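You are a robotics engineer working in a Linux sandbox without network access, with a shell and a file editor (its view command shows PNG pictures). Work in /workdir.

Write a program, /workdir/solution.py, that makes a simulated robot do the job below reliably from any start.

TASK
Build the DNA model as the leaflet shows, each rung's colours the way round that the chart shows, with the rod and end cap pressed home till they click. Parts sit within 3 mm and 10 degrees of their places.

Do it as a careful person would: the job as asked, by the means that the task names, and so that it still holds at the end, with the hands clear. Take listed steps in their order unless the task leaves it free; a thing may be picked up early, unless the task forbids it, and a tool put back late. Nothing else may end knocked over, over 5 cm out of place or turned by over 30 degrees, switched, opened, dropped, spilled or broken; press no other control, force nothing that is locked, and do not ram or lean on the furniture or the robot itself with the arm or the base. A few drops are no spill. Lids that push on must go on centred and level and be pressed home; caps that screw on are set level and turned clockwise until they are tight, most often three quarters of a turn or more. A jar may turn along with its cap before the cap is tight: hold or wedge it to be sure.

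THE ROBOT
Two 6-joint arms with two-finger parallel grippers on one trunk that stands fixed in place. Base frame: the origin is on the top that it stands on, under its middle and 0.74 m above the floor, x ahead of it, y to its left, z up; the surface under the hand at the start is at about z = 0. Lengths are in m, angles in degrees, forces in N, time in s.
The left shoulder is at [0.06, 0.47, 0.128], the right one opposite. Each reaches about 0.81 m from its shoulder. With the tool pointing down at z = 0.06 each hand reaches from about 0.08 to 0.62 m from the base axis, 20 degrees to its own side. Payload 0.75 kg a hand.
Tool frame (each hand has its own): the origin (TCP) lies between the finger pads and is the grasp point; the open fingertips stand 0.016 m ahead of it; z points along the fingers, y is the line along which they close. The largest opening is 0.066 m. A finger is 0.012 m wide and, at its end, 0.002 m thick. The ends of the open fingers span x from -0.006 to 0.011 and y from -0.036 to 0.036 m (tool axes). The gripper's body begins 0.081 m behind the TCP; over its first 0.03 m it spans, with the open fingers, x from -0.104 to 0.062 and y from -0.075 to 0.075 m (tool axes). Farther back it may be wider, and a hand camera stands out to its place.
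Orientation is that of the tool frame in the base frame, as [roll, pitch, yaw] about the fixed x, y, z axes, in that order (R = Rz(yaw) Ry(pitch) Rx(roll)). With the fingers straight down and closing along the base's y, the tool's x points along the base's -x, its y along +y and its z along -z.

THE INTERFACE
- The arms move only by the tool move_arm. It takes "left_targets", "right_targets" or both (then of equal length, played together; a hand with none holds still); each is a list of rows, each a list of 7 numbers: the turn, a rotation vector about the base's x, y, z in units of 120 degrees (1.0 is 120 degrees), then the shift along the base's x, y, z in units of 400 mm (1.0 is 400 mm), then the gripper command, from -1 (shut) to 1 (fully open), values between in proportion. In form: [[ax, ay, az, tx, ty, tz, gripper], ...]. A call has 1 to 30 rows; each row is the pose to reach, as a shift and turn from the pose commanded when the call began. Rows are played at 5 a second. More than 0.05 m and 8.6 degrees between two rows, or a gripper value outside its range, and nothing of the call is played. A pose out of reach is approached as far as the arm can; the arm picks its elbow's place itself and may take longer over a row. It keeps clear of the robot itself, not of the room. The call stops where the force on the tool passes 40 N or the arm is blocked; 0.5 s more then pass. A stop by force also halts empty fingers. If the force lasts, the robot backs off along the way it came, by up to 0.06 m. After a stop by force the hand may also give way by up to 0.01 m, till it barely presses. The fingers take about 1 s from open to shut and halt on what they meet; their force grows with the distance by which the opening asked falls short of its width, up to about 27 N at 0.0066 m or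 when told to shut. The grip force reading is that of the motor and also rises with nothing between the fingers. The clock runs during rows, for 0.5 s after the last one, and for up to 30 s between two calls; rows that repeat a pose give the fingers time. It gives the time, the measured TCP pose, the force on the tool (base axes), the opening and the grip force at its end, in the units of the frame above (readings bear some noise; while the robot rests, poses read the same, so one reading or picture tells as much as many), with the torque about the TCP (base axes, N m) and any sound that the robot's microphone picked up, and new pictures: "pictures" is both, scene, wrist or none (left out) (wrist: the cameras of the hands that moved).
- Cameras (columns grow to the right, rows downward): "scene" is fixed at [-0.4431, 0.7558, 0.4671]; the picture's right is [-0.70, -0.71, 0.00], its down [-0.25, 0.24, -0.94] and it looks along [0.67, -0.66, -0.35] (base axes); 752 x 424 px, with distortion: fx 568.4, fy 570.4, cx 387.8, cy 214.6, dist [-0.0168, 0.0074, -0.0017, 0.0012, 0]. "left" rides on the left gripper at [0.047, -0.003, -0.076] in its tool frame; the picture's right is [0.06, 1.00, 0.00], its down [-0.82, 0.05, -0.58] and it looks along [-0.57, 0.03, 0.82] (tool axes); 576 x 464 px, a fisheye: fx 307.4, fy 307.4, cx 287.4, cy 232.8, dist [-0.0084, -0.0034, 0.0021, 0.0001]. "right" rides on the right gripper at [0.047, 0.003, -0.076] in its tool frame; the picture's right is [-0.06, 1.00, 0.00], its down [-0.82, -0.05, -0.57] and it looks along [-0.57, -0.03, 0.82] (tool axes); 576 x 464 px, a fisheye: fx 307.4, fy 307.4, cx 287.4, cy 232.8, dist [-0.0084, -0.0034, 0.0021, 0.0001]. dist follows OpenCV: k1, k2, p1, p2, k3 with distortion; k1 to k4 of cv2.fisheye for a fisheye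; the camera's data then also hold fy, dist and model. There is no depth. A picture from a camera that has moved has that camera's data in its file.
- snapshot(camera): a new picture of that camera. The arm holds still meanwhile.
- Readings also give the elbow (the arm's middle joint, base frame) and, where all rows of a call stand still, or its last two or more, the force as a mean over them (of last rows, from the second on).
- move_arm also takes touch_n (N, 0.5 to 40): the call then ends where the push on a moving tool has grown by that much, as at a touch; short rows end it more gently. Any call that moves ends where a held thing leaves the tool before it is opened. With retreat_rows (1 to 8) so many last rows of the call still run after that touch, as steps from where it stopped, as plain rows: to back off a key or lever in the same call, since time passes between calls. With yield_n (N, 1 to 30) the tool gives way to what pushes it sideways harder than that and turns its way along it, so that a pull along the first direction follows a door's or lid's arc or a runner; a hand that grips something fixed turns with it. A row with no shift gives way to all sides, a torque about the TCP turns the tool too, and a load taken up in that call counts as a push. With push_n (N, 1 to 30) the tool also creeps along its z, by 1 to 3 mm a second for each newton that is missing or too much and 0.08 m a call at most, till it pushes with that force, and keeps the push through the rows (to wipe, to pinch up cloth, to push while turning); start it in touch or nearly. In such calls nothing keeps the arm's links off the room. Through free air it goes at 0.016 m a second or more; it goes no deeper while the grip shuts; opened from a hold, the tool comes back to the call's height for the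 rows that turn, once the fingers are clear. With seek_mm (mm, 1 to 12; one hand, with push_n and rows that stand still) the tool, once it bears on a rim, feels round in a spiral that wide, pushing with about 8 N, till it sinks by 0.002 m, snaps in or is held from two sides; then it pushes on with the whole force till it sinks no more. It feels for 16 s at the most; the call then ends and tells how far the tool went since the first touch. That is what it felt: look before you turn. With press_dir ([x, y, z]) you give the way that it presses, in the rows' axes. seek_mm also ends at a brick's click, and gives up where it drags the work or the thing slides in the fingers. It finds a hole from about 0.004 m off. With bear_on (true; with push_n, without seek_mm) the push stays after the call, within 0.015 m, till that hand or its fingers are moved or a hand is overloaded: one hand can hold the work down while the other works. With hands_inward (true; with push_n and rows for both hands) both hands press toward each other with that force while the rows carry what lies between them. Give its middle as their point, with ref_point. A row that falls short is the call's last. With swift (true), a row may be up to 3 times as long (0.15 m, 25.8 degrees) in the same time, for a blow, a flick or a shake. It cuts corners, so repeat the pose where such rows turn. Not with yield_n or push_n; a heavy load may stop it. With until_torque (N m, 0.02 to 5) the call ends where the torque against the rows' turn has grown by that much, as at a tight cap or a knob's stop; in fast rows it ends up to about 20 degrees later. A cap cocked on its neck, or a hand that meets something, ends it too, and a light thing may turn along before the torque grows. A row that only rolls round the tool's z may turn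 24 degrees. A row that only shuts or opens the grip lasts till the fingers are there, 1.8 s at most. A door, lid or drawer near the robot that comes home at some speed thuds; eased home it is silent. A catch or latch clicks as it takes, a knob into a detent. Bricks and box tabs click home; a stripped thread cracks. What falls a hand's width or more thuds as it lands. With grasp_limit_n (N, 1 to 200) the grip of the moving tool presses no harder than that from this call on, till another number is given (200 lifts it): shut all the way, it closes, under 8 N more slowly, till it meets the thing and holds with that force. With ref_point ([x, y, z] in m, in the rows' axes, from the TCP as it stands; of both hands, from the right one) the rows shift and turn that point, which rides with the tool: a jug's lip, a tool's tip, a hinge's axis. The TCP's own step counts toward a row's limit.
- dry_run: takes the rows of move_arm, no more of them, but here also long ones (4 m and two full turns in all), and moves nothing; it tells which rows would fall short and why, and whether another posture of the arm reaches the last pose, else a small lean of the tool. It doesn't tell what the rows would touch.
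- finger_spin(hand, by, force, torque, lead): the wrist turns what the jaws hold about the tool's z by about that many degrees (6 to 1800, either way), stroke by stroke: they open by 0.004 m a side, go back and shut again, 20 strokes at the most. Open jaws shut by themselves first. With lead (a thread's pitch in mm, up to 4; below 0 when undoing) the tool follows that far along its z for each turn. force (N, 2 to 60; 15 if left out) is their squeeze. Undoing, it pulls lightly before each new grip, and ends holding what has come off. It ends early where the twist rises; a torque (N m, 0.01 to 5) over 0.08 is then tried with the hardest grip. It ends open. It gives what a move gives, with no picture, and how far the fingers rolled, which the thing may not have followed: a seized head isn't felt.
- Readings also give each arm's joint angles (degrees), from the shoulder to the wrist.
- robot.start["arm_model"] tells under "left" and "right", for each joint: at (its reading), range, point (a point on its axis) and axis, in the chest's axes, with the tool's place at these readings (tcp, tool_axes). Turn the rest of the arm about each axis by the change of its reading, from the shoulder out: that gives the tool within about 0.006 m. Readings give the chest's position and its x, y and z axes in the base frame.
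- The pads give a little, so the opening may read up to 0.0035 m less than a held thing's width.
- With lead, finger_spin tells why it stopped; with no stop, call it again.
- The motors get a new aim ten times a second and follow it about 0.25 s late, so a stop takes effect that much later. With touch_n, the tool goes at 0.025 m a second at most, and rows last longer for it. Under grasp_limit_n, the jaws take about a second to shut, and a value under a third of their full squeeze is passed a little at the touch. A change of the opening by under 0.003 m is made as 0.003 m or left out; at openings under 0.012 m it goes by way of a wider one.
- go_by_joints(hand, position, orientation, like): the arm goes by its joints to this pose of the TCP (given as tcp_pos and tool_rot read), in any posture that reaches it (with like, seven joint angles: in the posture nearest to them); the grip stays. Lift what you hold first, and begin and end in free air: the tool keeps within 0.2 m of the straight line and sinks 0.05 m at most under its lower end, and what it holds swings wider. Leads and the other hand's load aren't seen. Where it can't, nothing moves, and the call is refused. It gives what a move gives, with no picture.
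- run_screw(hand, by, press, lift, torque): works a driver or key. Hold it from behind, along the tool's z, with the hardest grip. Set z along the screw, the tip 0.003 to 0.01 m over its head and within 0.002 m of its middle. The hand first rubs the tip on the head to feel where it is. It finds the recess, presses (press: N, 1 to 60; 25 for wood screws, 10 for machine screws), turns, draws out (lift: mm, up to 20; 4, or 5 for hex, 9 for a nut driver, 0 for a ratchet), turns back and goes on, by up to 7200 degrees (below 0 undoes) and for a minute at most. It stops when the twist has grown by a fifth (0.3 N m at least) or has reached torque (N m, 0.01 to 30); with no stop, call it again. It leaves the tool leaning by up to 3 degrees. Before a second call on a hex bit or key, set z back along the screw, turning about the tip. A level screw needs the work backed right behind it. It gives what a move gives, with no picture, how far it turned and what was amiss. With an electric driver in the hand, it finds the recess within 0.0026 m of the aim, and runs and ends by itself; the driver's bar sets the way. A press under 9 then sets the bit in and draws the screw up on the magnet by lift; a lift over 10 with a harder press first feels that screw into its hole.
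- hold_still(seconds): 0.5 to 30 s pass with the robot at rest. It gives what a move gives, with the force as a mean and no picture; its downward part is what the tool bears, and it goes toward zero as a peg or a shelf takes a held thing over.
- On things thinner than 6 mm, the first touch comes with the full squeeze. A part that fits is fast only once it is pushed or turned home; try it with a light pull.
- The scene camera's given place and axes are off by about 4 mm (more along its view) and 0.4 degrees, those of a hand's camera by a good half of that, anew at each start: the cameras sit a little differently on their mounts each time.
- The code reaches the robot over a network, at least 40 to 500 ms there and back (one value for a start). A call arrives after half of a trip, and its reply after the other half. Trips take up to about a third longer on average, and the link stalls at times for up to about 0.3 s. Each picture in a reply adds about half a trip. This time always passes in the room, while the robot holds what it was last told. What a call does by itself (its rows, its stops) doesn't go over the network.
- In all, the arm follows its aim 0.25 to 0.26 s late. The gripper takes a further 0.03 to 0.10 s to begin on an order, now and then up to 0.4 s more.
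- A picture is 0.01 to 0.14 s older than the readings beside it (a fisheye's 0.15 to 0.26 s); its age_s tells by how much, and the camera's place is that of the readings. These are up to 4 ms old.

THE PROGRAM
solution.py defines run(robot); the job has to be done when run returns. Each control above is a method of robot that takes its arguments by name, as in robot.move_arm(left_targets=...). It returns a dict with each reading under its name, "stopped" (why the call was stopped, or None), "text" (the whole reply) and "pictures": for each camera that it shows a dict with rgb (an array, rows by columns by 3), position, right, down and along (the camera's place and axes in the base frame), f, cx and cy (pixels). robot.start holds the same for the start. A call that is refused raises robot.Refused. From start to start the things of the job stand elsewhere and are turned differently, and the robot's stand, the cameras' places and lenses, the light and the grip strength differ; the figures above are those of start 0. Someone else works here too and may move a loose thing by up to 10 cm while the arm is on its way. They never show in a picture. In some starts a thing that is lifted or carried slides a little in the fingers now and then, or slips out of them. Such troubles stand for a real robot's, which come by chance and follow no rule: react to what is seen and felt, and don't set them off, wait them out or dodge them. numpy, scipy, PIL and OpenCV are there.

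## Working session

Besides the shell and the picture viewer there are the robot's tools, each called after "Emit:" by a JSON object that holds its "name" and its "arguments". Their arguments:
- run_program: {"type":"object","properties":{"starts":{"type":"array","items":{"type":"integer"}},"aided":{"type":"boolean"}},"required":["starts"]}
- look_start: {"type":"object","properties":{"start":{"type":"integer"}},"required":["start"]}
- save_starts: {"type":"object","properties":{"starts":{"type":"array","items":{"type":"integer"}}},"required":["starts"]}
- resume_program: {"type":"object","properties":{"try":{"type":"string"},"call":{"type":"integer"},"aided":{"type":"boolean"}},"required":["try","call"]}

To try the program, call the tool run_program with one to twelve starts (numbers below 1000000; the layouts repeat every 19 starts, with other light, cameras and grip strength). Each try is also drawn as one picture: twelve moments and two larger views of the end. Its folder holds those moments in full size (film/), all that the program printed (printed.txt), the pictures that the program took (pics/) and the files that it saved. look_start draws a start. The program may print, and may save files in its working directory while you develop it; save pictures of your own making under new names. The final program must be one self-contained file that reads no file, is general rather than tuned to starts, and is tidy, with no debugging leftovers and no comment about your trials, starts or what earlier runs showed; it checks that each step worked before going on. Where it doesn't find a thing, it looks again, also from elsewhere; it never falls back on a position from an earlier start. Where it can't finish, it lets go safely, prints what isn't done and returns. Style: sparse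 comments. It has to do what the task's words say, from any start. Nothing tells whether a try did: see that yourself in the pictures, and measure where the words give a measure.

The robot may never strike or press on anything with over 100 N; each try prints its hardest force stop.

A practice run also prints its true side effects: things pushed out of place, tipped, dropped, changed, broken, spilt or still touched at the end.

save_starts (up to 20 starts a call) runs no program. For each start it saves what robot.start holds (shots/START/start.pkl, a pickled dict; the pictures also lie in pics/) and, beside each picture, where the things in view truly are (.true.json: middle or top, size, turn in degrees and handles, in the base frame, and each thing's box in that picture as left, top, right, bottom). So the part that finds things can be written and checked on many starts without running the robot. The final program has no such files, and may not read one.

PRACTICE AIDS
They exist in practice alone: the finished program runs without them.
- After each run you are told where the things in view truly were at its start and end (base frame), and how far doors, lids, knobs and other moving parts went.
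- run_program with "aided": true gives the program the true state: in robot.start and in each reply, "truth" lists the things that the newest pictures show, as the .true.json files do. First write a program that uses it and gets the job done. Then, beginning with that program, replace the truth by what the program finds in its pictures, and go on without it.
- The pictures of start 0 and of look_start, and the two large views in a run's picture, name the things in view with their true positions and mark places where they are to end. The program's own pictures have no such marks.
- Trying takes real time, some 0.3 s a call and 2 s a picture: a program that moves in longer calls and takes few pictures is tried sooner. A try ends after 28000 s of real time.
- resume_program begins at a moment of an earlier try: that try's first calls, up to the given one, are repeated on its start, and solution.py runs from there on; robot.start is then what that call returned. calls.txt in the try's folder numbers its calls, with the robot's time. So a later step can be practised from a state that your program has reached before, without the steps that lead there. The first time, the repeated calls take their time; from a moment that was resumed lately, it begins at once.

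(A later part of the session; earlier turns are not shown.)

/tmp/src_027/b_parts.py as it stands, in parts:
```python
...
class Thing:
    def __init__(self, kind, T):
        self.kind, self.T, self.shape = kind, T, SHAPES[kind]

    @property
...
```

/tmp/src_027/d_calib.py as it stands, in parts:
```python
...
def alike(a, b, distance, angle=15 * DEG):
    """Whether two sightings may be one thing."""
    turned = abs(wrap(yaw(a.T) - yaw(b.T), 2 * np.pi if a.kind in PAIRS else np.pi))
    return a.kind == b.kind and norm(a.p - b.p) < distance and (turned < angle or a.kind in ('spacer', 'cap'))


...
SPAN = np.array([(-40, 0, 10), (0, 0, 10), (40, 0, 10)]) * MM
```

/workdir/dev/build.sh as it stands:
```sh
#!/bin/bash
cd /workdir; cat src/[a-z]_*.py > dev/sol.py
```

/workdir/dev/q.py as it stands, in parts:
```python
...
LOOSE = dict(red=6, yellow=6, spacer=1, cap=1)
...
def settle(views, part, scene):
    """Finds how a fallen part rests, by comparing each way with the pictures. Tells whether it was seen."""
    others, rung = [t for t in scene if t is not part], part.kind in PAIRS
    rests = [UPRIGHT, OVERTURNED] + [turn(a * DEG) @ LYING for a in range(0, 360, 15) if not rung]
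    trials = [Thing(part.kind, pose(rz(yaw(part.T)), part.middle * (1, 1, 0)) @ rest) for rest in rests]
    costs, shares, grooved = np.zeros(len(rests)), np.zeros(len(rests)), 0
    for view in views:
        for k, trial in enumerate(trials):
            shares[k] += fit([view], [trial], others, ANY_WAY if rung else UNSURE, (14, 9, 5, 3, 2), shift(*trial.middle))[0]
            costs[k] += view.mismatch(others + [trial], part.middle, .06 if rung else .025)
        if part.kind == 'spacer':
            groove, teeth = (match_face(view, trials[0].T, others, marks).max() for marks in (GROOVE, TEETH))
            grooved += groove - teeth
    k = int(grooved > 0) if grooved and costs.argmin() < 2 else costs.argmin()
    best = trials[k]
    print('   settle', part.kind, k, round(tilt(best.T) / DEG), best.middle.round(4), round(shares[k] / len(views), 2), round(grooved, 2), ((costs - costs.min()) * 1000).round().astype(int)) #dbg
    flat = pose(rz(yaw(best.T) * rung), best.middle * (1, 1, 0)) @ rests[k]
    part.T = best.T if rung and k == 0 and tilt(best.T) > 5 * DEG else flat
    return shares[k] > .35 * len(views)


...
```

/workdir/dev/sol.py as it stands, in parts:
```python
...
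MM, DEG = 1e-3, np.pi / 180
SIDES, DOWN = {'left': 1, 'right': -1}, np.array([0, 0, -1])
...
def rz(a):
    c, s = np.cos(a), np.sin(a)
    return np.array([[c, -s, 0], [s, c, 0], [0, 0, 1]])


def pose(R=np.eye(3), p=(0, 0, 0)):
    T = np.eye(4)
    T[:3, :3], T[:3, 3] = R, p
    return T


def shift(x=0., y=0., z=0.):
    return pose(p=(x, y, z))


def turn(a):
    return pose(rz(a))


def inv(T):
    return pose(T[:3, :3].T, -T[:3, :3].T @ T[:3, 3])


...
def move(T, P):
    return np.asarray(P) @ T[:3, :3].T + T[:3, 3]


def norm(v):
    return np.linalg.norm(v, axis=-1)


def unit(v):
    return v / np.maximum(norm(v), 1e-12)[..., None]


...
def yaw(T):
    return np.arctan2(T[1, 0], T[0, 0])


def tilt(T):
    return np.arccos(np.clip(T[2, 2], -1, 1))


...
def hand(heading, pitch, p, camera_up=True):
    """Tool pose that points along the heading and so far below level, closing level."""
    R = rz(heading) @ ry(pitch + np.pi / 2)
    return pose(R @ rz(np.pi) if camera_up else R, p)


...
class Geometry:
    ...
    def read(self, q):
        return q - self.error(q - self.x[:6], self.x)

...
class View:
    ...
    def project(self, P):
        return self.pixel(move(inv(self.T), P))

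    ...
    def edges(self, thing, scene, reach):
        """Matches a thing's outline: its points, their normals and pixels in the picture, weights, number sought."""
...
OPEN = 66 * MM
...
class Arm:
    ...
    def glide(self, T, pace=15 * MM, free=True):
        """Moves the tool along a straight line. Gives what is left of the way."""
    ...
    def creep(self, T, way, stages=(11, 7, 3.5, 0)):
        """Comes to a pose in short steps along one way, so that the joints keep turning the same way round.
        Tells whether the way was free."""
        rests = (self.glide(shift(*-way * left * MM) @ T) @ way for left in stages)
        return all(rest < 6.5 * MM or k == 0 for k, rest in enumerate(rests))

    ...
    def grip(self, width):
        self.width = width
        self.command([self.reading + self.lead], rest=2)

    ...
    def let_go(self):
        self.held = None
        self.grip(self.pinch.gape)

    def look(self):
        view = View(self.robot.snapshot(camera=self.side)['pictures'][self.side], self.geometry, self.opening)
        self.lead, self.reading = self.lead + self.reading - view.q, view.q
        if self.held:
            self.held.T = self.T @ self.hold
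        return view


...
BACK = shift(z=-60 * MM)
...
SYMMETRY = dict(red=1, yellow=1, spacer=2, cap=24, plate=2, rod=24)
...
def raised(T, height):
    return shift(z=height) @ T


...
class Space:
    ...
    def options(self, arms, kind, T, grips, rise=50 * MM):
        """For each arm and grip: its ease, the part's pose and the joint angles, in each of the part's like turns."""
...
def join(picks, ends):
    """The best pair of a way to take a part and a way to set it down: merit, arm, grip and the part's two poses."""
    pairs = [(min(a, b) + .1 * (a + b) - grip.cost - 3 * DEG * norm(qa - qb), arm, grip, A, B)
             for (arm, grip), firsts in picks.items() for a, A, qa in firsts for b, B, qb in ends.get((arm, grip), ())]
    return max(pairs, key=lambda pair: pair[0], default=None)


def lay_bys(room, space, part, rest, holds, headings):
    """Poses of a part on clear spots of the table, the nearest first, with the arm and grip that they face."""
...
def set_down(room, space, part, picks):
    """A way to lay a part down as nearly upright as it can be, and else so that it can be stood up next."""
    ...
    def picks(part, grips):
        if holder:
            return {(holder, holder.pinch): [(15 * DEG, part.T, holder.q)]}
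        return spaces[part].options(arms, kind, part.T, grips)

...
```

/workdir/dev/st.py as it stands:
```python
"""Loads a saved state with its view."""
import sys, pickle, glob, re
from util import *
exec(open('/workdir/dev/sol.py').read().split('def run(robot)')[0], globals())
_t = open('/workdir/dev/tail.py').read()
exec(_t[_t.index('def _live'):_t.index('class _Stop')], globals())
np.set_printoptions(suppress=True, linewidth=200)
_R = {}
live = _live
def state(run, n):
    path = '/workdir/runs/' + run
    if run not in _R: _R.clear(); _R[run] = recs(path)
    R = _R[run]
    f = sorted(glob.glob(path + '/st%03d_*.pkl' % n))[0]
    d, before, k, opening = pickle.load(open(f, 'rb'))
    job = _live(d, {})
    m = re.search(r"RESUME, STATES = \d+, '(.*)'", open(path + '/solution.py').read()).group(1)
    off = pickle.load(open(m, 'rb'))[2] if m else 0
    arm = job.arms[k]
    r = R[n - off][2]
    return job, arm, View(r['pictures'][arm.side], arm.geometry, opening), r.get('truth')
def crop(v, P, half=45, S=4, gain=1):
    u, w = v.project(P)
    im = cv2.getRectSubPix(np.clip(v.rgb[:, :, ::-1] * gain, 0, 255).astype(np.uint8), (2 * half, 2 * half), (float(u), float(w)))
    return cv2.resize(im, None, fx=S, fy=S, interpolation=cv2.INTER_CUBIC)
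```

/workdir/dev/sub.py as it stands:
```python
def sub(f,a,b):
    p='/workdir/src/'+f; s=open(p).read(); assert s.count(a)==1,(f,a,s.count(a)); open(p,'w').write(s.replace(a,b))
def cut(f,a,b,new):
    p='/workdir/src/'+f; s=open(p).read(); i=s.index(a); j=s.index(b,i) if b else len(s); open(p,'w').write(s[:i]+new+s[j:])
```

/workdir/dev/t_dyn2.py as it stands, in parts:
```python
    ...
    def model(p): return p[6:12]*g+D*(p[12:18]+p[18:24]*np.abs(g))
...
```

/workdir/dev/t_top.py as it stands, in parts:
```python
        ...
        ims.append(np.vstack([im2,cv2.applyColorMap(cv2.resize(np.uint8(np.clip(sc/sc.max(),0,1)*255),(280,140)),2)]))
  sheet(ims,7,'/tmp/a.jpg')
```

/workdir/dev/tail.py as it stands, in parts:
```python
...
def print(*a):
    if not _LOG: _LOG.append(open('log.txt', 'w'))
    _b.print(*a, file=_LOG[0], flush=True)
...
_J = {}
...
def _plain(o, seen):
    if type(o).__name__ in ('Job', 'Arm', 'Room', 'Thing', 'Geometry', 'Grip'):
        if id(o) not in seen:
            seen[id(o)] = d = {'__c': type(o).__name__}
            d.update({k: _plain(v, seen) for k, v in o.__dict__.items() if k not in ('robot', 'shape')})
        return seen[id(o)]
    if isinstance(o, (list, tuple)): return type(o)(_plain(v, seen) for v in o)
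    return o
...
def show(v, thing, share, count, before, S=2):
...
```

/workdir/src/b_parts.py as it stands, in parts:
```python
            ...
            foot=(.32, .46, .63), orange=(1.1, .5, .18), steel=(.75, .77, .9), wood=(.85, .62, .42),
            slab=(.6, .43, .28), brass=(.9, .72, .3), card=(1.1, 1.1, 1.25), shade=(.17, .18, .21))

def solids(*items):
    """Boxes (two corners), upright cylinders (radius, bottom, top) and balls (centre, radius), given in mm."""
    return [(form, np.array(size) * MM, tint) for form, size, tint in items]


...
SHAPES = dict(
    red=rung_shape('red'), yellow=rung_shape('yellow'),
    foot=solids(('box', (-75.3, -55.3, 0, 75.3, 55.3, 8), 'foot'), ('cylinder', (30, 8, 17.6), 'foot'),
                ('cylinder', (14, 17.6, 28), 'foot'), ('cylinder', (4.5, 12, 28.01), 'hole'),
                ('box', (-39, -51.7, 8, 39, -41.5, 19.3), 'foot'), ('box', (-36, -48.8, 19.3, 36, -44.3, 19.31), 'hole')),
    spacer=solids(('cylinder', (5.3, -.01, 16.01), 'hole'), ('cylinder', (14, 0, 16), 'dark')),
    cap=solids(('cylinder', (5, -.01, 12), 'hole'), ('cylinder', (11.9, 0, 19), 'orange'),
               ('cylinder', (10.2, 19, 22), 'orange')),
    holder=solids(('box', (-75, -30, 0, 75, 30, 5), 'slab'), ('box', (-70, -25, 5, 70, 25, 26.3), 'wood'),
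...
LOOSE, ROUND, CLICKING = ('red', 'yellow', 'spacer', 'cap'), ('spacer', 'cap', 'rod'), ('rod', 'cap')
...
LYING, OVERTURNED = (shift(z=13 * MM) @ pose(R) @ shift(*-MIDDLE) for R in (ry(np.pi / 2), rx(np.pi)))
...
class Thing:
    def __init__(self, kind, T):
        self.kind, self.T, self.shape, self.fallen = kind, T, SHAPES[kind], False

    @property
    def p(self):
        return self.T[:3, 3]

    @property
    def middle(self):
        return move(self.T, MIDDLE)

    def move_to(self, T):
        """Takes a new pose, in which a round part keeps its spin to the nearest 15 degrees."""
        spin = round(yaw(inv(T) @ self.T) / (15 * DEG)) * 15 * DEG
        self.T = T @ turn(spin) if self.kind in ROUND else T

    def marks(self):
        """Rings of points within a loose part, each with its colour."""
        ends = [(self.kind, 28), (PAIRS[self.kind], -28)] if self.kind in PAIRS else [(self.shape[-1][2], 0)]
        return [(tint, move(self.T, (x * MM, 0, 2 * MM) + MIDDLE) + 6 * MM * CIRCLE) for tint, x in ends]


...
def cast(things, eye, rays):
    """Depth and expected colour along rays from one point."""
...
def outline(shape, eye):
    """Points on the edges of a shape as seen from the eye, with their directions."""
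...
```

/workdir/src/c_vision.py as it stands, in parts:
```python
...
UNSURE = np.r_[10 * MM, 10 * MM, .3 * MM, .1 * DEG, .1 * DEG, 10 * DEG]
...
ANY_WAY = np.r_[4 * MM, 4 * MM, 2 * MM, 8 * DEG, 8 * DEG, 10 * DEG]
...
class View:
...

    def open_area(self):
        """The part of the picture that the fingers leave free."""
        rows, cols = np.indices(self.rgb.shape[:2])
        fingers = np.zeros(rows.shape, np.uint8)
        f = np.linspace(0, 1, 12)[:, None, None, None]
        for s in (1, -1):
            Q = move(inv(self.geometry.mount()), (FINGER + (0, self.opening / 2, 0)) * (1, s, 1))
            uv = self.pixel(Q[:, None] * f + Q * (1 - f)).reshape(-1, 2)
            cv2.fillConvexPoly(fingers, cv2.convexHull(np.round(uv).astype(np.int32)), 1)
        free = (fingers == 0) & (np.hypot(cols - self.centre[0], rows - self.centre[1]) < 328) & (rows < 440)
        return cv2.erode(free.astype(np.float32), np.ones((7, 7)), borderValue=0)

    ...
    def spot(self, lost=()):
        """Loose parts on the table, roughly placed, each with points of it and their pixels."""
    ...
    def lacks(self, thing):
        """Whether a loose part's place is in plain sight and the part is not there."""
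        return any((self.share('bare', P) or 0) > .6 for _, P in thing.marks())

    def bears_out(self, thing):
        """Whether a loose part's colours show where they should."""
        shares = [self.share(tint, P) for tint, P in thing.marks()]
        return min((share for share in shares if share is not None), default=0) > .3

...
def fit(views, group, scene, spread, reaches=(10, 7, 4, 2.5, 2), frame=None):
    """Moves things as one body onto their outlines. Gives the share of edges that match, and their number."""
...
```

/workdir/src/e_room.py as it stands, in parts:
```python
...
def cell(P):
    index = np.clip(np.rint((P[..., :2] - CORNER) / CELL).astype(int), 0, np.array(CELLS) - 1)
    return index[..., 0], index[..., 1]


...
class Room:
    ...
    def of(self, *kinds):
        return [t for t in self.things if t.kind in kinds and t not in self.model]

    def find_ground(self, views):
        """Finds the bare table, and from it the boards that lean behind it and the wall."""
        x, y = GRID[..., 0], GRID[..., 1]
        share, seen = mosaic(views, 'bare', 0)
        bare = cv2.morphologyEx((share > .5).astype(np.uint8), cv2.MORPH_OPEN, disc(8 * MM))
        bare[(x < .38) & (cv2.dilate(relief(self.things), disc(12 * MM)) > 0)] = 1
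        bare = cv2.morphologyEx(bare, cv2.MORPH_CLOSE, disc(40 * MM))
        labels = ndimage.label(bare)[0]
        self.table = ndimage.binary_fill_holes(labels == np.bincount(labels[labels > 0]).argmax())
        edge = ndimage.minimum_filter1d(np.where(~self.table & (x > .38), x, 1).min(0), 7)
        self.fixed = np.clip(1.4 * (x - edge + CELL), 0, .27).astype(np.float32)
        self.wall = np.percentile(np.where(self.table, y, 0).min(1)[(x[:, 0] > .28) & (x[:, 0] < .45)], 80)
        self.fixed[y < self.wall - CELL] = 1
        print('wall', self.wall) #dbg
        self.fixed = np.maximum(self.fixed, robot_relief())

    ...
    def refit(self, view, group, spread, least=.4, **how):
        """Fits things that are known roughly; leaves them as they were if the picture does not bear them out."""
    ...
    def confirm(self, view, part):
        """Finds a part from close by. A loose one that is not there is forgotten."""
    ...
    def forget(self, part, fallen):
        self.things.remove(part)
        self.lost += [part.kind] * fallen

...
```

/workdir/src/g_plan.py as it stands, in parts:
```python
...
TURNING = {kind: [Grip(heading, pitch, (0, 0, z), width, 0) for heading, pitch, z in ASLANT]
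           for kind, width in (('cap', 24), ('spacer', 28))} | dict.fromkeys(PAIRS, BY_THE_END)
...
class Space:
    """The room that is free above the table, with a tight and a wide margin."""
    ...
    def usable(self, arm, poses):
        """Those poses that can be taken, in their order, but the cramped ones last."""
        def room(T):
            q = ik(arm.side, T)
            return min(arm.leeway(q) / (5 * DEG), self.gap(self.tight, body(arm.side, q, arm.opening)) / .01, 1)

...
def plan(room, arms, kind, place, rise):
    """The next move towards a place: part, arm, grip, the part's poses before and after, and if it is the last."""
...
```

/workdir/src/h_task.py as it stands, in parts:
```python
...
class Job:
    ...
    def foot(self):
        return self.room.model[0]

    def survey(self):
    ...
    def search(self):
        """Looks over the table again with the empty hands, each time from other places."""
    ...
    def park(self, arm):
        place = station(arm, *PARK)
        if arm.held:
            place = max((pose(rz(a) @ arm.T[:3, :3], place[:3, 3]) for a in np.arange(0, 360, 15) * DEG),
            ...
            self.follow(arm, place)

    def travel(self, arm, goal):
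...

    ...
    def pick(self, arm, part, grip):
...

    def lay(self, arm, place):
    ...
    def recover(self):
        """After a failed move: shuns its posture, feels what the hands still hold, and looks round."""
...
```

```bash
cd /workdir/dev; python - <<'E'
s=open('q.py').read()
s=s.replace('''    flat = pose(rz(yaw(best.T) * rung), best.middle * (1, 1, 0)) @ rests[k]
    part.T = best.T if rung and k == 0 and tilt(best.T) > 5 * DEG else flat
''','''    fit(views, [best], others, ANY_WAY if rung else UNSURE, (14, 9, 5, 3, 2), shift(*best.middle))
    flat = pose(rz(yaw(best.T) if rung else yaw(part.T)), best.middle * (1, 1, 0)) @ rests[k]
    print('      joint', best.middle.round(4), round(tilt(best.T) / DEG)) #dbg
    part.T = best.T if k == 0 and (tilt(best.T) > 5 * DEG or best.p[2] > 5 * MM) else flat
''')
s+='''
sub('c_vision.py',"""ANY_WAY = np.r_[4 * MM, 4 * MM, 2 * MM, 8 * DEG, 8 * DEG, 10 * DEG]
""","""ANY_WAY = np.r_[4 * MM, 4 * MM, 2 * MM, 8 * DEG, 8 * DEG, 10 * DEG]
HALF_TURN = np.arange(-90, 90, 2) * DEG
""")
'''
s+=r"""
sub('c_vision.py','def spot(self, lost=()):','def spot(self, missing=()):')
sub('c_vision.py','(kind in lost or self','(kind in missing or self')
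sub('c_vision.py','if kind in lost else','if kind in missing else')
sub('e_room.py','self.things, self.model, self.stored, self.lost, self.wall = [], [], [], [], -1','self.things, self.model, self.stored, self.wall = [], [], [], -1')
cut('e_room.py','    def confirm',None,'''    def confirm(self, view, part):
        \"\"\"Finds a part from close by. A loose one that is not there is forgotten.\"\"\"
        if part in self.stored:
            return self.refit(view, self.stored, UNSURE, .3)
        seen = tilt(part.T) > 50 * DEG or self.refit(view, [part], UNSURE, .2)
        if tilt(part.T) > 1: show(view, part, 0, 0, part.T) #dbg
        print('   MARKS', part.kind, [view.share(*m) for m in part.marks()]) #dbg
        if not (seen and view.bears_out(part)):
            self.things.remove(part)
        return part in self.things

    def hidden(self, view, P):
        return (cast(self.model[1:] + self.stored, view.eye, unit(P - view.eye))[0] < norm(P - view.eye)).any()

    def update(self, view):
        \"\"\"Forgets loose parts that have gone, and notes those that are new or have moved.\"\"\"
        about = [t for t in self.of(*LOOSE) if t.middle[2] < 35 * MM]
        gone = [t for t in about if norm(t.p - view.eye) < .45 and view.lacks(t)]
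        self.things = [t for t in self.things if t not in gone]
        missing = [kind for kind in LOOSE if sum(t.kind == kind and not t.fallen for t in self.things) < LOOSE[kind]]
        for thing, _, _ in view.spot(missing):
            if not self.table[cell(thing.p)] or norm(thing.p - view.eye) > .48 or self.hidden(view, move(thing.T, SPAN / 3)):
                continue
            same = [t for t in about if t in self.things and norm(t.middle - thing.middle) < 22 * MM and t.kind == thing.kind]
            others = [t for t in self.things if t not in same]
            if any(tilt(t.T) > 3 * DEG or t.p[2] > 4 * MM or alike(thing, t, 5 * MM, 5 * DEG) for t in same):
                continue
            thing.fallen = same[0].fallen if same else thing.kind in missing
            if thing.fallen:
                real = not any(thing.overlaps(t) for t in others)
            else:
                share, count = fit([view], [thing], others, UNSURE, (6, 3, 2))
                real = share > .6 and count > 20
            if real: print('   new' if not same else '   moved', thing.kind, thing.p.round(3), thing.fallen) #dbg
            if real and same:
                same[0].move_to(thing.T)
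            elif real:
                self.things.append(thing)
                about.append(thing)
''')
sub('b_parts.py','''

def hit(''','''
    def overlaps(self, other):
        \"\"\"Whether both claim the same patch of colour.\"\"\"
        return other.kind == self.kind and any(norm(P[0] - Q[0]) < 16 * MM for (_, P), (_, Q) in zip(self.marks(), other.marks()))


def hit(''')
sub('h_task.py','''    def inspect(self''','''    def examine(self, part):
        \"\"\"Looks at a fallen part from several sides to find how it rests.\"\"\"
        space, views = Space(self.room), []
        poses = [hand(heading * DEG, pitch * DEG, part.middle) @ shift(z=-back * MM)
                 for pitch, back in ((105, 75), (60, 75), (90, 140)) for heading in (0, 180, 90, 270)]
        arm = max(self.arms, key=lambda arm: len(space.usable(arm, poses)))
        arm.width = OPEN
        for T in space.usable(arm, poses)[:4]:
            self.travel(arm, T)
            views.append(arm.look())
            self.room.update(views[-1])
            show(views[-1], part, 0, 0, part.T) #dbg
            if part not in self.room.things:
                return
        part.fallen = False
        if not settle(views, part, self.room.things):
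            self.room.things.remove(part)

    def inspect(self''')
sub('h_task.py','''        if tilt(place) < 60 * DEG:
            part.T = pose(rz(yaw(part.T)), part.p * (1, 1, 0))
''','''        part.T = pose(rz(yaw(part.T)), part.middle * (1, 1, 0))
        part.fallen = tilt(place) > 1 * DEG or arm.pinch in TURNING[part.kind]
''')
sub('h_task.py','''            room.forget(part, True)
''','''            room.things.remove(part)
''')
sub('h_task.py','''                    self.room.forget(part, True)
        self.search()
''','''                    self.room.things.remove(part)
        for part in self.room.of(*LOOSE):
            part.fallen |= tilt(part.T) > 3 * DEG and part.middle[2] < 35 * MM and all(part is not arm.held for arm in self.arms)
        self.search()
''')
sub('h_task.py','''        part, arm, grip, part.T, place, last = plan(''','''        for part in self.room.of(*LOOSE):
            if part.fallen and part in self.room.things and not any(arm.held for arm in self.arms):
                self.examine(part)
        part, arm, grip, part.T, place, last = plan(''')
sub('g_plan.py','''    parts = [holder.held] if holder else sorted(room.of(kind), key=lambda part: norm(part.p - place[:3, 3]))
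''','''    parts = [holder.held] if holder else [part for part in room.of(kind) if not part.fallen]
    parts.sort(key=lambda part: norm(part.p - place[:3, 3]))
''')
"""
open('q.py','w').write(s)
E
python q.py; ./build.sh; grep -n "def alike" -A8 ../src/d_calib.py; grep -n "SPAN" ../src/*.py | head -4
cat > t_settle.py <<'E'
from st import *
import builtins,st,time
P_=builtins.print
L=re.findall(r'VIEW (\w+) (\d+) (\d+)',open('/workdir/runs/030_start1/log.txt').read())
for kind in ('cap','spacer'):
  for ps in (('48',),('70',),('90',),('110',)):
    S=[state('030_start1',int(n)) for k,n,p in L if k==kind and p in ps]
    for sel in (S,S[:2],S[-2:]):
        job=S[0][0]; room=job.room; part=room.of(kind)[0]; part.T=shift(*part.middle[:2]); part.fallen=True
        for s in sel: room.update(s[2])
        t=time.time(); P_(kind,ps,len(sel),settle([s[2] for s in sel],part,room.things),part in room.things,'%.1fs'%(time.time()-t))
E
timeout 570 python t_settle.py | cut -c1-200
```

```text
40:def alike(a, b, distance, angle=15 * DEG):
41-    """Whether two sightings may be one thing."""
42-    turned = abs(wrap(yaw(a.T) - yaw(b.T), 2 * np.pi if a.kind in PAIRS else np.pi))
43-    return a.kind == b.kind and norm(a.p - b.p) < distance and (turned < angle or a.kind in ('spacer', 'cap'))
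44-
45-
46-def pair_up(new, known, motions, distance):
47-    """Of several motions takes the one that lays most new things on known ones, and gives those pairs."""
48-    best, best_score = {}, 0
../src/d_calib.py:132:                if thing.kind in (*PAIRS, 'foot') and norm(thing.p - view.eye) < .48 and view.shows(move(thing.T, SPAN)).any():
../src/d_calib.py:141:SPAN = np.array([(-40, 0, 10), (0, 0, 10), (40, 0, 10)]) * MM
../src/e_room.py:103:        near = sorted(views, key=lambda v: norm(v.eye - best[1][:3, 3]) + 1 - v.shows(move(best[1], SPAN)).mean())[:3]
../src/e_room.py:143:            if not self.table[cell(thing.p)] or norm(thing.p - view.eye) > .48 or self.hidden(view, move(thing.T, SPAN / 3)):
   settle cap 6 90 [0.4345 0.2885 0.0128] 0.52 0 [ 8 23 37 50 36 30  0  4 23 45 59 41 34 27 39 47 64 31  5  4 27 48 52 30 26 25]
      joint [0.4347 0.2881 0.0123] 90
cap ('48',) 3 True True 1.8s
   settle cap 7 90 [0.4355 0.2872 0.0129] 0.32 0 [ 1 13 16 26 19 22  2  0  8 18 22 19 17 13 18 25 40 19  8  1 12 22 27 16 13 10]
      joint [0.4346 0.2866 0.0126] 90
cap ('48',) 2 False True 1.1s
   settle cap 6 90 [0.4345 0.2885 0.0128] 0.47 0 [ 1 12 18 24 17 20  0  5 18 33 41 25 15  6 21 26 30 14  2  5 21 34 29 17  9 10]
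      joint [0.4347 0.2881 0.0124] 90
cap ('48',) 2 True True 1.2s
   settle cap 6 90 [0.4339 0.2882 0.0128] 0.45 0 [ 2 24 53 71 99 50  0  9 46 67 58 34  3 11 46 73 65 39  4 14 51 72 55 33  2 12]
      joint [0.4337 0.2876 0.0125] 90
cap ('70',) 4 True True 2.3s
   settle cap 6 90 [0.4339 0.2873 0.0129] 0.44 0 [ 1 12 28 45 42 19  0  4 24 30 27 14  2  7 27 48 34 24  3  7 27 35 31 16  2  7]
      joint [0.4334 0.2873 0.0128] 90
cap ('70',) 2 True True 1.2s
   settle cap 24 90 [0.4333 0.2908 0.0129] 0.48 0 [ 1 12 27 26 29 29  0  5 26 36 31 20  1  4 17 26 31 14  2  7 29 31 27 18  0  5]
      joint [0.4336 0.2904 0.0127] 90
cap ('70',) 2 True True 1.2s
   moved yellow [ 0.289  0.233 -0.   ] False
   new spacer [0.338 0.236 0.   ] True
   moved yellow [ 0.43   0.073 -0.   ] False
   settle cap 6 90 [0.4335 0.2874 0.0128] 0.39 0 [ 1 36 47 55 41 19  0  3 30 37 39 20  7 12 33 43 56 21  1  6 34 50 39 22  7 15]
      joint [0.4337 0.2876 0.0124] 90
cap ('90',) 4 True True 2.6s
   moved yellow [ 0.288  0.233 -0.   ] False
   moved yellow [ 0.43   0.073 -0.   ] False
   settle cap 24 90 [0.4322 0.2896 0.013 ] 0.35 0 [ 0 19 31 30 20 11  1  3 19 17 22 12  2  5 20 21 21 12  1  4 17 24 16  8  0  6]
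      joint [0.4325 0.2896 0.0129] 90
cap ('90',) 2 False True 1.2s
   settle cap 6 90 [0.4335 0.2873 0.0129] 0.49 0 [ 2 17 16 25 16  9  0  1 11 20 17 10  5  8 14 37 19  9  1  3 25 26 23 14  5  9]
      joint [0.4336 0.2874 0.0127] 90
cap ('90',) 2 True True 1.2s
   moved yellow [ 0.29   0.233 -0.   ] False
   moved yellow [ 0.431  0.072 -0.   ] False
   settle cap 7 90 [0.4344 0.2883 0.0129] 0.39 0 [ 9 33 39 40 36 21  3  0 12 29 35 39 29 19 36 32 33 18  7  7 20 37 55 45 30 22]
      joint [0.4349 0.2878 0.0127] 90
cap ('110',) 4 True True 2.5s
   moved yellow [ 0.29   0.233 -0.   ] False
   moved yellow [ 0.431  0.072 -0.   ] False
   settle cap 7 90 [0.4353 0.2864 0.013 ] 0.37 0 [ 7 14 23 26 22 15  2  0 10 19 19 18 12  9 13 17 20 11  4  4 15 18 27 23 14  7]
      joint [0.4354 0.2874 0.0128] 90
cap ('110',) 2 True True 1.2s
   settle cap 7 90 [0.4344 0.2883 0.0129] 0.39 0 [ 3 20 18 16 14  8  3  0  2 10 17 23 17 13 23 17 13  8  4  3  5 20 31 24 18 16]
      joint [0.4346 0.288  0.0129] 90
cap ('110',) 2 True True 1.2s
   settle spacer 1 180 [0.4353 0.3835 0.0126] 0.62 0.81 [  0  16  86  84  93  88  91  88 103 108  92  84  93 101  87  83  92  90  93  88 103 101  92  91 104 110]
      joint [0.435  0.3822 0.0121] 180
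spacer ('48',) 3 True True 2.6s
   settle spacer 1 180 [0.4349 0.3818 0.0127] 0.59 0.47 [ 0 13 58 52 50 53 55 56 64 71 59 51 55 64 58 52 50 54 56 56 64 59 59 57 55 64]
      joint [0.4349 0.382  0.0124] 180
spacer ('48',) 2 True True 1.7s
   settle spacer 1 180 [0.4353 0.3835 0.0127] 0.62 0.7 [ 0 10 62 61 69 79 69 64 73 77 64 63 69 74 62 61 70 68 68 63 72 74 71 64 69 75]
      joint [0.435  0.3829 0.0122] 180
spacer ('48',) 2 True True 1.8s
   settle spacer 1 180 [0.4351 0.3833 0.0125] 0.67 1.17 [  0   9 118 141 138 165 134 127 119 117 114 122 167 152 118 145 121 163 132 123 113 145 117 114 158 158]
      joint [0.4348 0.3827 0.0121] 180
spacer ('70',) 4 True True 3.5s
   settle spacer 1 180 [0.4348 0.3821 0.0128] 0.64 0.7 [ 0  3 69 74 72 75 69 67 64 64 62 63 84 70 68 76 68 75 68 64 63 73 63 64 94 75]
      joint [0.4346 0.3826 0.0126] 180
spacer ('70',) 2 True True 1.7s
   settle spacer 1 180 [0.4351 0.3833 0.0127] 0.68 0.45 [ 0  8 49 52 54 53 64 56 54 52 48 48 48 48 49 54 53 52 55 55 54 59 54 47 47 56]
      joint [0.4352 0.383  0.0126] 180
spacer ('70',) 2 True True 1.7s
   moved red [ 0.266  0.294 -0.   ] False
   new spacer [0.339 0.237 0.   ] True
   settle spacer 1 180 [0.4347 0.3823 0.0124] 0.55 1.61 [  4   0 136 127 176 136 149 139 152 159 165 163 195 160 136 128 163 168 151 139 150 166 211 213 213 161]
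      joint [0.435  0.3825 0.0123] 180
spacer ('90',) 4 True True 3.5s
   moved red [ 0.266  0.294 -0.   ] False
   settle spacer 1 180 [0.4348 0.3829 0.0127] 0.55 0.74 [ 2  0 60 58 74 65 65 64 73 74 76 72 74 71 60 58 74 80 70 64 71 74 67 99 93 74]
      joint [0.4349 0.3826 0.0124] 180
spacer ('90',) 2 True True 1.7s
   settle spacer 1 180 [0.4348 0.3823 0.0127] 0.53 0.87 [  4   0  76  70  76  78  77  74  81  80  98  86 119  82  76  71  89  86  80  75  81  87  89  89 119  87]
      joint [0.435  0.3824 0.0126] 180
spacer ('90',) 2 True True 1.8s
   moved red [ 0.267  0.294 -0.   ] False
   settle spacer 1 180 [0.4347 0.382  0.0121] 0.72 1.15 [  0  12 145 147 133 142 134 148 165 147 142 156 147 164 144 147 132 141 134 147 171 143 146 161 149 178]
      joint [0.4347 0.3824 0.0118] 180
spacer ('110',) 4 True True 3.7s
   moved red [ 0.267  0.294 -0.   ] False
   settle spacer 1 180 [0.4345 0.3828 0.0125] 0.71 0.48 [ 0  8 70 76 65 72 65 74 72 75 65 73 78 76 71 75 64 72 64 76 90 70 64 83 79 81]
      joint [0.435  0.3823 0.0118] 180
spacer ('110',) 2 True True 1.9s
   settle spacer 1 180 [0.4349 0.3818 0.0125] 0.71 0.68 [ 0  3 72 69 68 69 68 64 77 72 75 82 75 74 72 62 67 69 70 70 79 71 77 84 74 84]
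      joint [0.4344 0.3825 0.0119] 180
spacer ('110',) 2 True True 1.9s
```

```bash
cd /workdir/dev; cat > q.py <<'E'
from sub import *
sub('b_parts.py','''    cap=solids(('cylinder', (5, -.01, 12), 'hole'), ('cylinder', (11.9, 0, 19), 'orange'),
               ('cylinder', (10.2, 19, 22), 'orange')),''','''    cap=solids(('cylinder', (5, -.01, 12), 'bore'), ('cylinder', (11.9, 0, 18), 'orange'),
               ('cylinder', (11, 18, 20.3), 'orange'), ('cylinder', (8.8, 20.3, 21.9), 'orange')),''')
sub('b_parts.py','shade=(.17, .18, .21))','shade=(.17, .18, .21), bore=(.33, .12, .04))')
E
python q.py; ./build.sh; sed -i "s/for kind in ('cap','spacer'):/for kind in sys.argv[1:]:/" t_settle.py; timeout 570 python t_settle.py cap | grep -v "moved\|joint"| cut -c1-200
cat > q.py <<'E'
from st import *
import builtins
def draw(v,t,P,half=70,S=3,gain=1):
    im=crop(v,P,half,S,gain); c=v.project(P)
    Pp,n,found,w,cnt=v.edges(t,[t],2)
    W=move(t.T,outline(t.shape,move(inv(t.T),v.eye))[0])
    ok=cast([t],v.eye,unit(W-v.eye))[0]>norm(W-v.eye)-.0012
    for u in v.project(W[ok]): cv2.circle(im,tuple(np.round((u-c+half)*S-.5).astype(int).tolist()),1,(255,0,255),-1)
    for u in found: cv2.circle(im,tuple(np.round((u-c+half)*S-.5).astype(int).tolist()),1,(0,255,0),-1)
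    return im
ims=[]
for n in (130,132,140,149,155,158,162,164):
    job,arm,v,tr=state('030_start1',n)
    t=Thing('cap',shift(.4345,.288)@turn(66*DEG)@LYING)
    builtins.print(fit([v],[t],[],UNSURE,(14,9,5,3,2),shift(*t.middle)),t.middle)
    ims.append(draw(v,t,t.middle,40,5))
cv2.imwrite('/tmp/a.jpg',np.vstack([np.hstack(ims[:4]),np.hstack(ims[4:])]))
E
python q.py
```

```text
   settle cap 6 90 [0.4345 0.2885 0.0126] 0.65 0 [15 34 42 47 41 28  0  7 27 50 55 43 29 33 42 60 69 31  8 12 42 53 53 37 25 30]
cap ('48',) 3 True True 2.1s
   settle cap 6 90 [0.4341 0.2876 0.0127] 0.68 0 [ 7 22 21 27 23 20  0  2 13 24 27 24 22 20 21 33 41 25  9  9 19 29 31 27 17 16]
cap ('48',) 2 True True 1.4s
   settle cap 6 90 [0.4345 0.2885 0.0126] 0.62 0 [ 9 20 23 27 25 20  0  6 22 37 38 28 15 13 25 31 40 17  5 11 37 39 35 23 13 18]
cap ('48',) 2 True True 1.4s
   settle cap 6 90 [0.4337 0.2885 0.0128] 0.55 0 [ 5 27 45 74 90 33  0  7 43 61 54 31  5 10 42 75 60 31  4 12 50 71 72 40  3 12]
cap ('70',) 4 True True 2.6s
   settle cap 6 90 [0.4338 0.2878 0.0129] 0.56 0 [ 3 14 20 40 37 13  0  4 21 33 32 15  2  7 27 50 31 17  2  6 29 40 33 18  2  6]
cap ('70',) 2 True True 1.3s
   settle cap 6 90 [0.4337 0.2885 0.0129] 0.53 0 [ 2 13 24 29 49 19  0  3 22 32 27 15  2  3 16 25 29 13  1  6 24 28 26 16  1  5]
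cap ('70',) 2 True True 1.3s
   new spacer [0.338 0.236 0.   ] True
   settle cap 6 90 [0.4338 0.2881 0.0127] 0.47 0 [ 6 43 53 51 41 21  0  4 38 36 36 17  7 12 35 43 39 23  3 14 35 49 43 30  8 19]
cap ('90',) 4 True True 2.7s
   settle cap 24 90 [0.4329 0.2896 0.013 ] 0.37 0 [ 1 23 33 28 20 14  1  1 19 17 18  7  2  5 21 20 16 12  1  5 22 32 19 10  0 11]
cap ('90',) 2 True True 1.4s
   settle cap 6 90 [0.4338 0.2881 0.0128] 0.59 0 [ 5 20 21 25 21  9  0  3 15 20 18 10  6  7 24 35 26  9  3  9 14 23 23 20  9  8]
cap ('90',) 2 True True 1.4s
   settle cap 6 90 [0.4336 0.2891 0.0122] 0.59 0 [21 46 48 49 44 24  0  1 22 40 43 42 33 34 41 39 39 26 11 14 30 44 49 55 36 38]
cap ('110',) 4 True True 2.7s
   settle cap 7 90 [0.4354 0.2876 0.013 ] 0.42 0 [ 8 17 17 20 22 15  1  0 12 20 21 16  9 15 14 17 20 12  3  7 14 19 25 25 13 14]
cap ('110',) 2 True True 1.4s
   settle cap 6 90 [0.4337 0.2888 0.0125] 0.59 0 [13 30 26 25 22 10  0  2 10 19 24 27 24 19 30 24 22 17  9 10 17 26 26 31 24 26]
cap ('110',) 2 True True 1.4s
(0.8088235294117647, 55) [0.43426721 0.28746209 0.01279421]
(0.6853932584269663, 61) [0.4344528  0.28755941 0.01270586]
(0.547945205479452, 40) [0.43353899 0.28731697 0.01294189]
(0.6219512195121951, 51) [0.43382708 0.28733431 0.01285155]
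(0.6753246753246753, 52) [0.43399059 0.28805962 0.01279744]
(0.6025641025641025, 47) [0.43456318 0.28767275 0.0127859 ]
(0.6351351351351351, 47) [0.43430118 0.28864819 0.01280932]
(0.7341772151898734, 58) [0.43395365 0.28867416 0.01276775]
```

View /tmp/a.jpg

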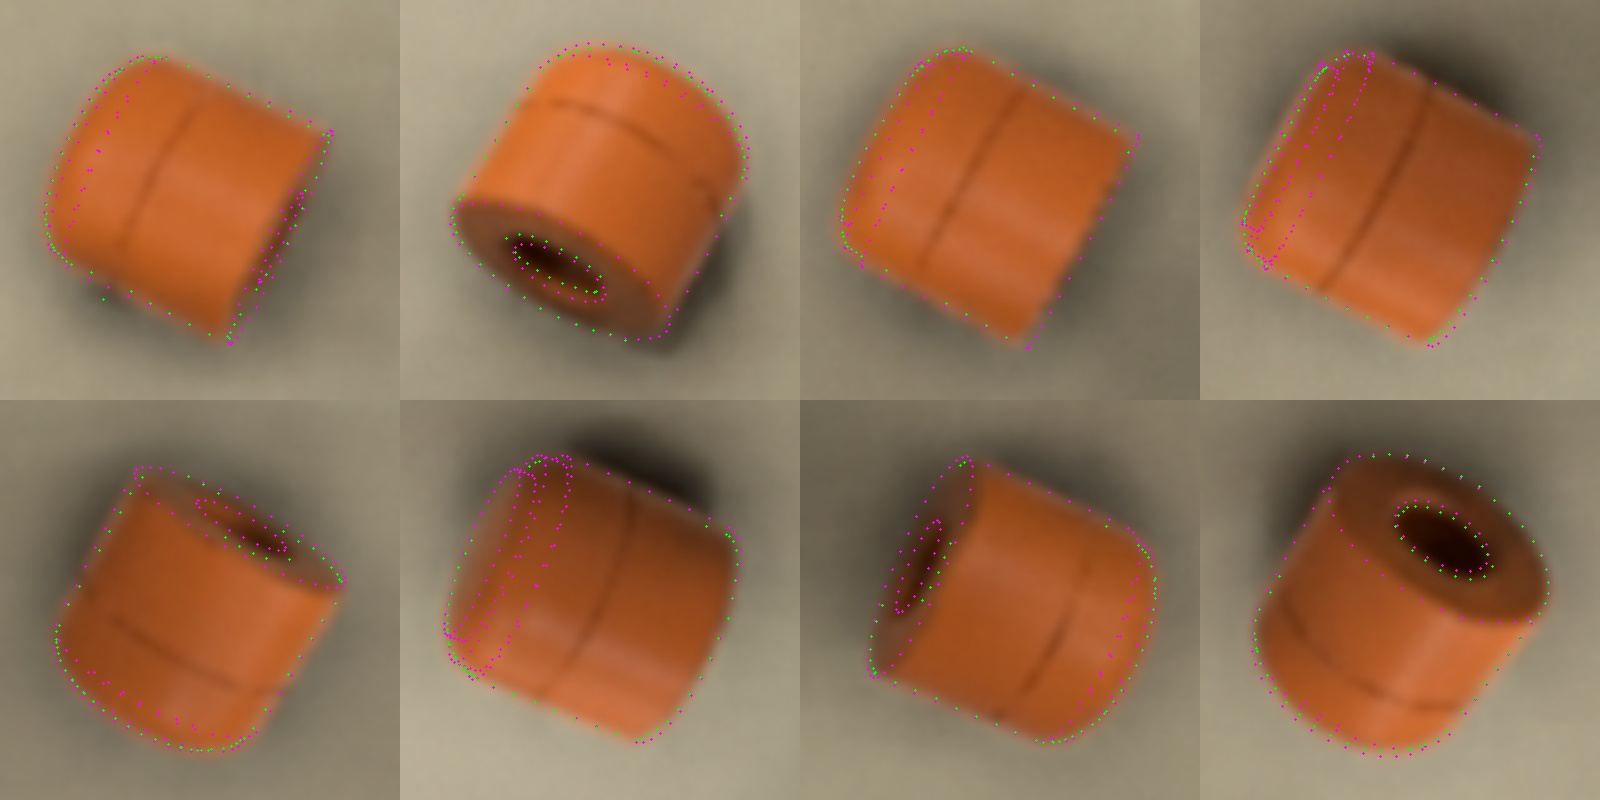

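```bash
cd /workdir/dev; cat > q.py <<'E'
from sub import *
cut('e_room.py','    def hidden',None,'''    def update(self, view):
        """Forgets loose parts that have gone, and notes those that are new or have moved."""
        gone = [t for t in self.about() if norm(t.p - view.eye) < .45 and view.lacks(t)]
        self.things = [t for t in self.things if t not in gone]
        missing = [kind for kind in LOOSE if sum(t.kind == kind and not t.fallen for t in self.things) < LOOSE[kind]]
        for thing, _, _ in view.spot(missing):
            same = [t for t in self.about() if t.kind == thing.kind and norm(t.middle - thing.middle) < 22 * MM]
            others = [t for t in self.things if t not in same and t.kind != 'foot']
            screens = others if thing.kind in ROUND else self.model[1:] + self.stored
            if not self.table[cell(thing.p)] or norm(thing.p - view.eye) > .48 or view.hides(screens, move(thing.T, SPAN / 3)):
                continue
            if any(t.askew or alike(thing, t, 5 * MM, 5 * DEG) for t in same):
                continue
            thing.fallen = same[0].fallen if same else thing.kind in missing
            if thing.fallen:
                real = not any(map(thing.overlaps, others))
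            else:
                share, count = fit([view], [thing], others + self.model[:1], UNSURE, (6, 3, 2))
                real = share > .6 and count > 20
            if real: print('   new' if not same else '   moved', thing.kind, thing.p.round(3), thing.fallen) #dbg
            if real and same:
                same[0].move_to(thing.T)
            elif real:
                self.things.append(thing)
''')
sub('e_room.py','''    def find_ground(''','''    def about(self):
        """The loose parts that lie about."""
        return [t for t in self.of(*LOOSE) if t.middle[2] < 35 * MM and not t.held]

    def find_ground(''')
sub('b_parts.py','self.kind, self.T, self.shape, self.fallen = kind, T, SHAPES[kind], False','self.kind, self.T, self.shape = kind, T, SHAPES[kind]\n        self.fallen = self.held = False')
sub('b_parts.py','''    def move_to(''','''    @property
    def askew(self):
        return tilt(self.T) > 3 * DEG or self.p[2] > 4 * MM

    def move_to(''')
sub('c_vision.py','''    def open_area(''','''    def hides(self, things, P):
        return (cast(things, self.eye, unit(P - self.eye))[0] < norm(P - self.eye)).any()

    def open_area(''')
sub('h_task.py','''        for part in self.room.of(*LOOSE):
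            part.fallen |= tilt(part.T) > 3 * DEG and part.middle[2] < 35 * MM and all(part is not arm.held for arm in self.arms)
''','''        for part in self.room.about():
            if part.askew:
                part.lose_rest()
''')
sub('h_task.py','''        part.T = pose(rz(yaw(part.T)), part.middle * (1, 1, 0))
        part.fallen = tilt(place) > 1 * DEG or arm.pinch in TURNING[part.kind]
''','''        part.lose_rest()
        part.fallen = tilt(place) > 1 * DEG or arm.pinch in TURNING[part.kind]
''')
sub('h_task.py','((105, 75), (60, 75), (90, 140))','((112, 75), (50, 75), (90, 140))')
E
grep -n "held" ../src/f_arm.py ../src/h_task.py | cut -c1-150
```

```text
../src/f_arm.py:40:        self.held = self.hold = self.pinch = None
../src/f_arm.py:52:        if self.held:
../src/f_arm.py:53:            self.held.T = self.T @ self.hold
../src/f_arm.py:146:        self.held, self.hold = thing, inv(self.T) @ thing.T
../src/f_arm.py:149:        self.held = None
../src/f_arm.py:155:        if self.held:
../src/f_arm.py:156:            self.held.T = self.T @ self.hold
../src/h_task.py:76:        for arm in (arm for arm in self.arms if not arm.held):
../src/h_task.py:90:        if arm.held:
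../src/h_task.py:103:        way = Space(self.room, [arm.held]).route(arm, goal)
../src/h_task.py:171:        part, tool = arm.held, place @ inv(arm.hold)
../src/h_task.py:193:        for T in Space(room, [arm.held]).usable(arm, poses)[:2]:
../src/h_task.py:196:            lean = find_top(view, self.foot.p + (0, 0, ROD_TOP), [arm.held] if arm.held else []) if len(room.model) > 2 else None
../src/h_task.py:203:        """Finds the part in the fingers. Tells whether it is still held well enough to be fitted."""
../src/h_task.py:204:        part = arm.held
../src/h_task.py:221:        print('   SINK', arm.held.kind, ((arm.T - target)[:3, 3] / MM).round(1)) #dbg
../src/h_task.py:226:        kind = arm.held.kind
../src/h_task.py:245:        kind, height = arm.held.kind, (arm.held.T - self.foot.T @ seat)[2, 3]
../src/h_task.py:254:        self.placed = arm, arm.held, seat
../src/h_task.py:332:            if part.fallen and part in self.room.things and not any(arm.held for arm in self.arms):
../src/h_task.py:336:        if not arm.held:
../src/h_task.py:356:            if arm.held and not arm.pinch.fits(arm.opening):
../src/h_task.py:357:                print('  LOST', arm.held.kind, arm.held.p.round(3), arm.opening) #dbg
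../src/h_task.py:358:                part, arm.held = arm.held, None
../src/h_task.py:364:            part.fallen |= tilt(part.T) > 3 * DEG and part.middle[2] < 35 * MM and all(part is not arm.held for arm in self.arms)
```

```bash
cd /workdir/dev; python - <<'E'
s=open('q.py').read()
i=s.index("sub('h_task.py','''        for part in self.room.of(*LOOSE):")
s=s[:i]+"""sub('h_task.py','''        for part in self.room.of(*LOOSE):
            part.fallen |= tilt(part.T) > 3 * DEG and part.middle[2] < 35 * MM and all(part is not arm.held for arm in self.arms)
        self.search()
''','''        self.search()
        for part in self.room.about():
            part.fallen |= part.askew
''')
sub('h_task.py','((105, 75), (60, 75), (90, 140))','((112, 75), (50, 75), (90, 140))')
"""
s=s.replace(" and not t.held]","]").replace("any(t.askew or alike","any(t.askew and not t.fallen or alike")
i=s.index("sub('b_parts.py','self.kind, self.T"); j=s.index("sub('b_parts.py','''    def move_to(")
s=s[:i]+s[j:]
open('q.py','w').write(s)
E
python q.py; cat > probe_turn.py <<'E'

def _upset(self, kind, rests):
    room = self.room; SYMMETRY['spacer'] = 24
    part = sorted(room.of(kind), key=lambda t: norm(t.p - (.3, 0, 0)))[0]
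    for r in rests:
        grips = TURNING[kind]
        space = Space(room, [part]); picks = space.options(self.arms, kind, part.T, grips)
        holds = [key for key in picks if (r @ key[1].T)[2, 2] < -.55]
        holds.sort(key=lambda key: -max(p[0] for p in picks[key]))
        ways = (join(picks, space.options([a], kind, S, [g])) for a, g, S in islice(lay_bys(room, space, part, r, holds[:3], range(0, 360, 45)), 500) if r is not LYING or space.options([a], kind, S, TURNING[kind][4:]))
        best = max(islice(filter(None, ways), 30), key=lambda w: w[0], default=None)
        if not best: print('NO UPSET', kind); break
        _, arm, grip, part.T, place = best
        print('UPSET', kind, arm.side, grip.name, round(best[0] / DEG), place[:3, 3].round(3))
        arm.width = OPEN; self.travel(arm, part.T @ grip.T @ BACK)
        if tilt(part.T) < .5: room.confirm(arm.look(), part)
        try:
            self.pick(arm, part, grip)
            self.travel(arm, raised(place @ inv(arm.hold), 30 * MM)); arm.creep(place @ inv(arm.hold), DOWN, (14, 6, 0)); arm.let_go(); arm.glide(arm.T @ BACK)
        except Trouble as e: print('PROBE TROUBLE', e); arm.held = None; break
    for arm in self.arms: self.park(arm)
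    if part in room.things: room.things.remove(part)
    SYMMETRY['spacer'] = 2
def _build(self):
    room = self.room; robot = _J['robot']
    if not room.model:
        self.survey()
        k = int(abs(self.foot.p[0]) * 1e6) % 2
        two = [LYING, OVERTURNED]
        self._upset('cap', two[:1 + k]); self._upset('spacer', two[:2 - k])
        _pk.dump((_plain(self, {}), 0, robot.n), open('ck00.pkl', 'wb')); print('CK', robot.n)
    self.search()
    print('TRUTH', [(t['name'], t['centre'], t['tilt']) for t in robot.truth if t['tilt'] > 4])
    for kind in ('cap', 'spacer'):
        for _ in range(7):
            try:
                for part in room.of(*LOOSE):
                    if part.fallen and part in room.things: self.examine(part)
                part = room.of(kind)[0]
                if tilt(part.T) < .5: break
                space = Space(room, [part])
                _, arm, grip, part.T, place = set_down(room, space, part, space.options(self.arms, kind, part.T, TURNING[kind]))
                print('TURN', kind, arm.side, grip.name, round(tilt(part.T) / DEG), round(tilt(place) / DEG), place[:3, 3].round(3))
                ok = self.inspect(arm, part, grip)
                if ok: self.pick(arm, part, grip); self.lay(arm, place)
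            except (Trouble, IndexError) as e: print('TROUBLE', e); self.recover()
        print('FINAL', kind, [(t['name'], t['centre'], t['tilt']) for t in robot.truth if kind in t['name']])
Job.build, Job._upset = _build, _upset
E
cp probe_turn.py extra.py; ./mk.sh 99; rm extra.py; timeout 300 python t_settle.py cap spacer | grep -c new
```

```text
0
```

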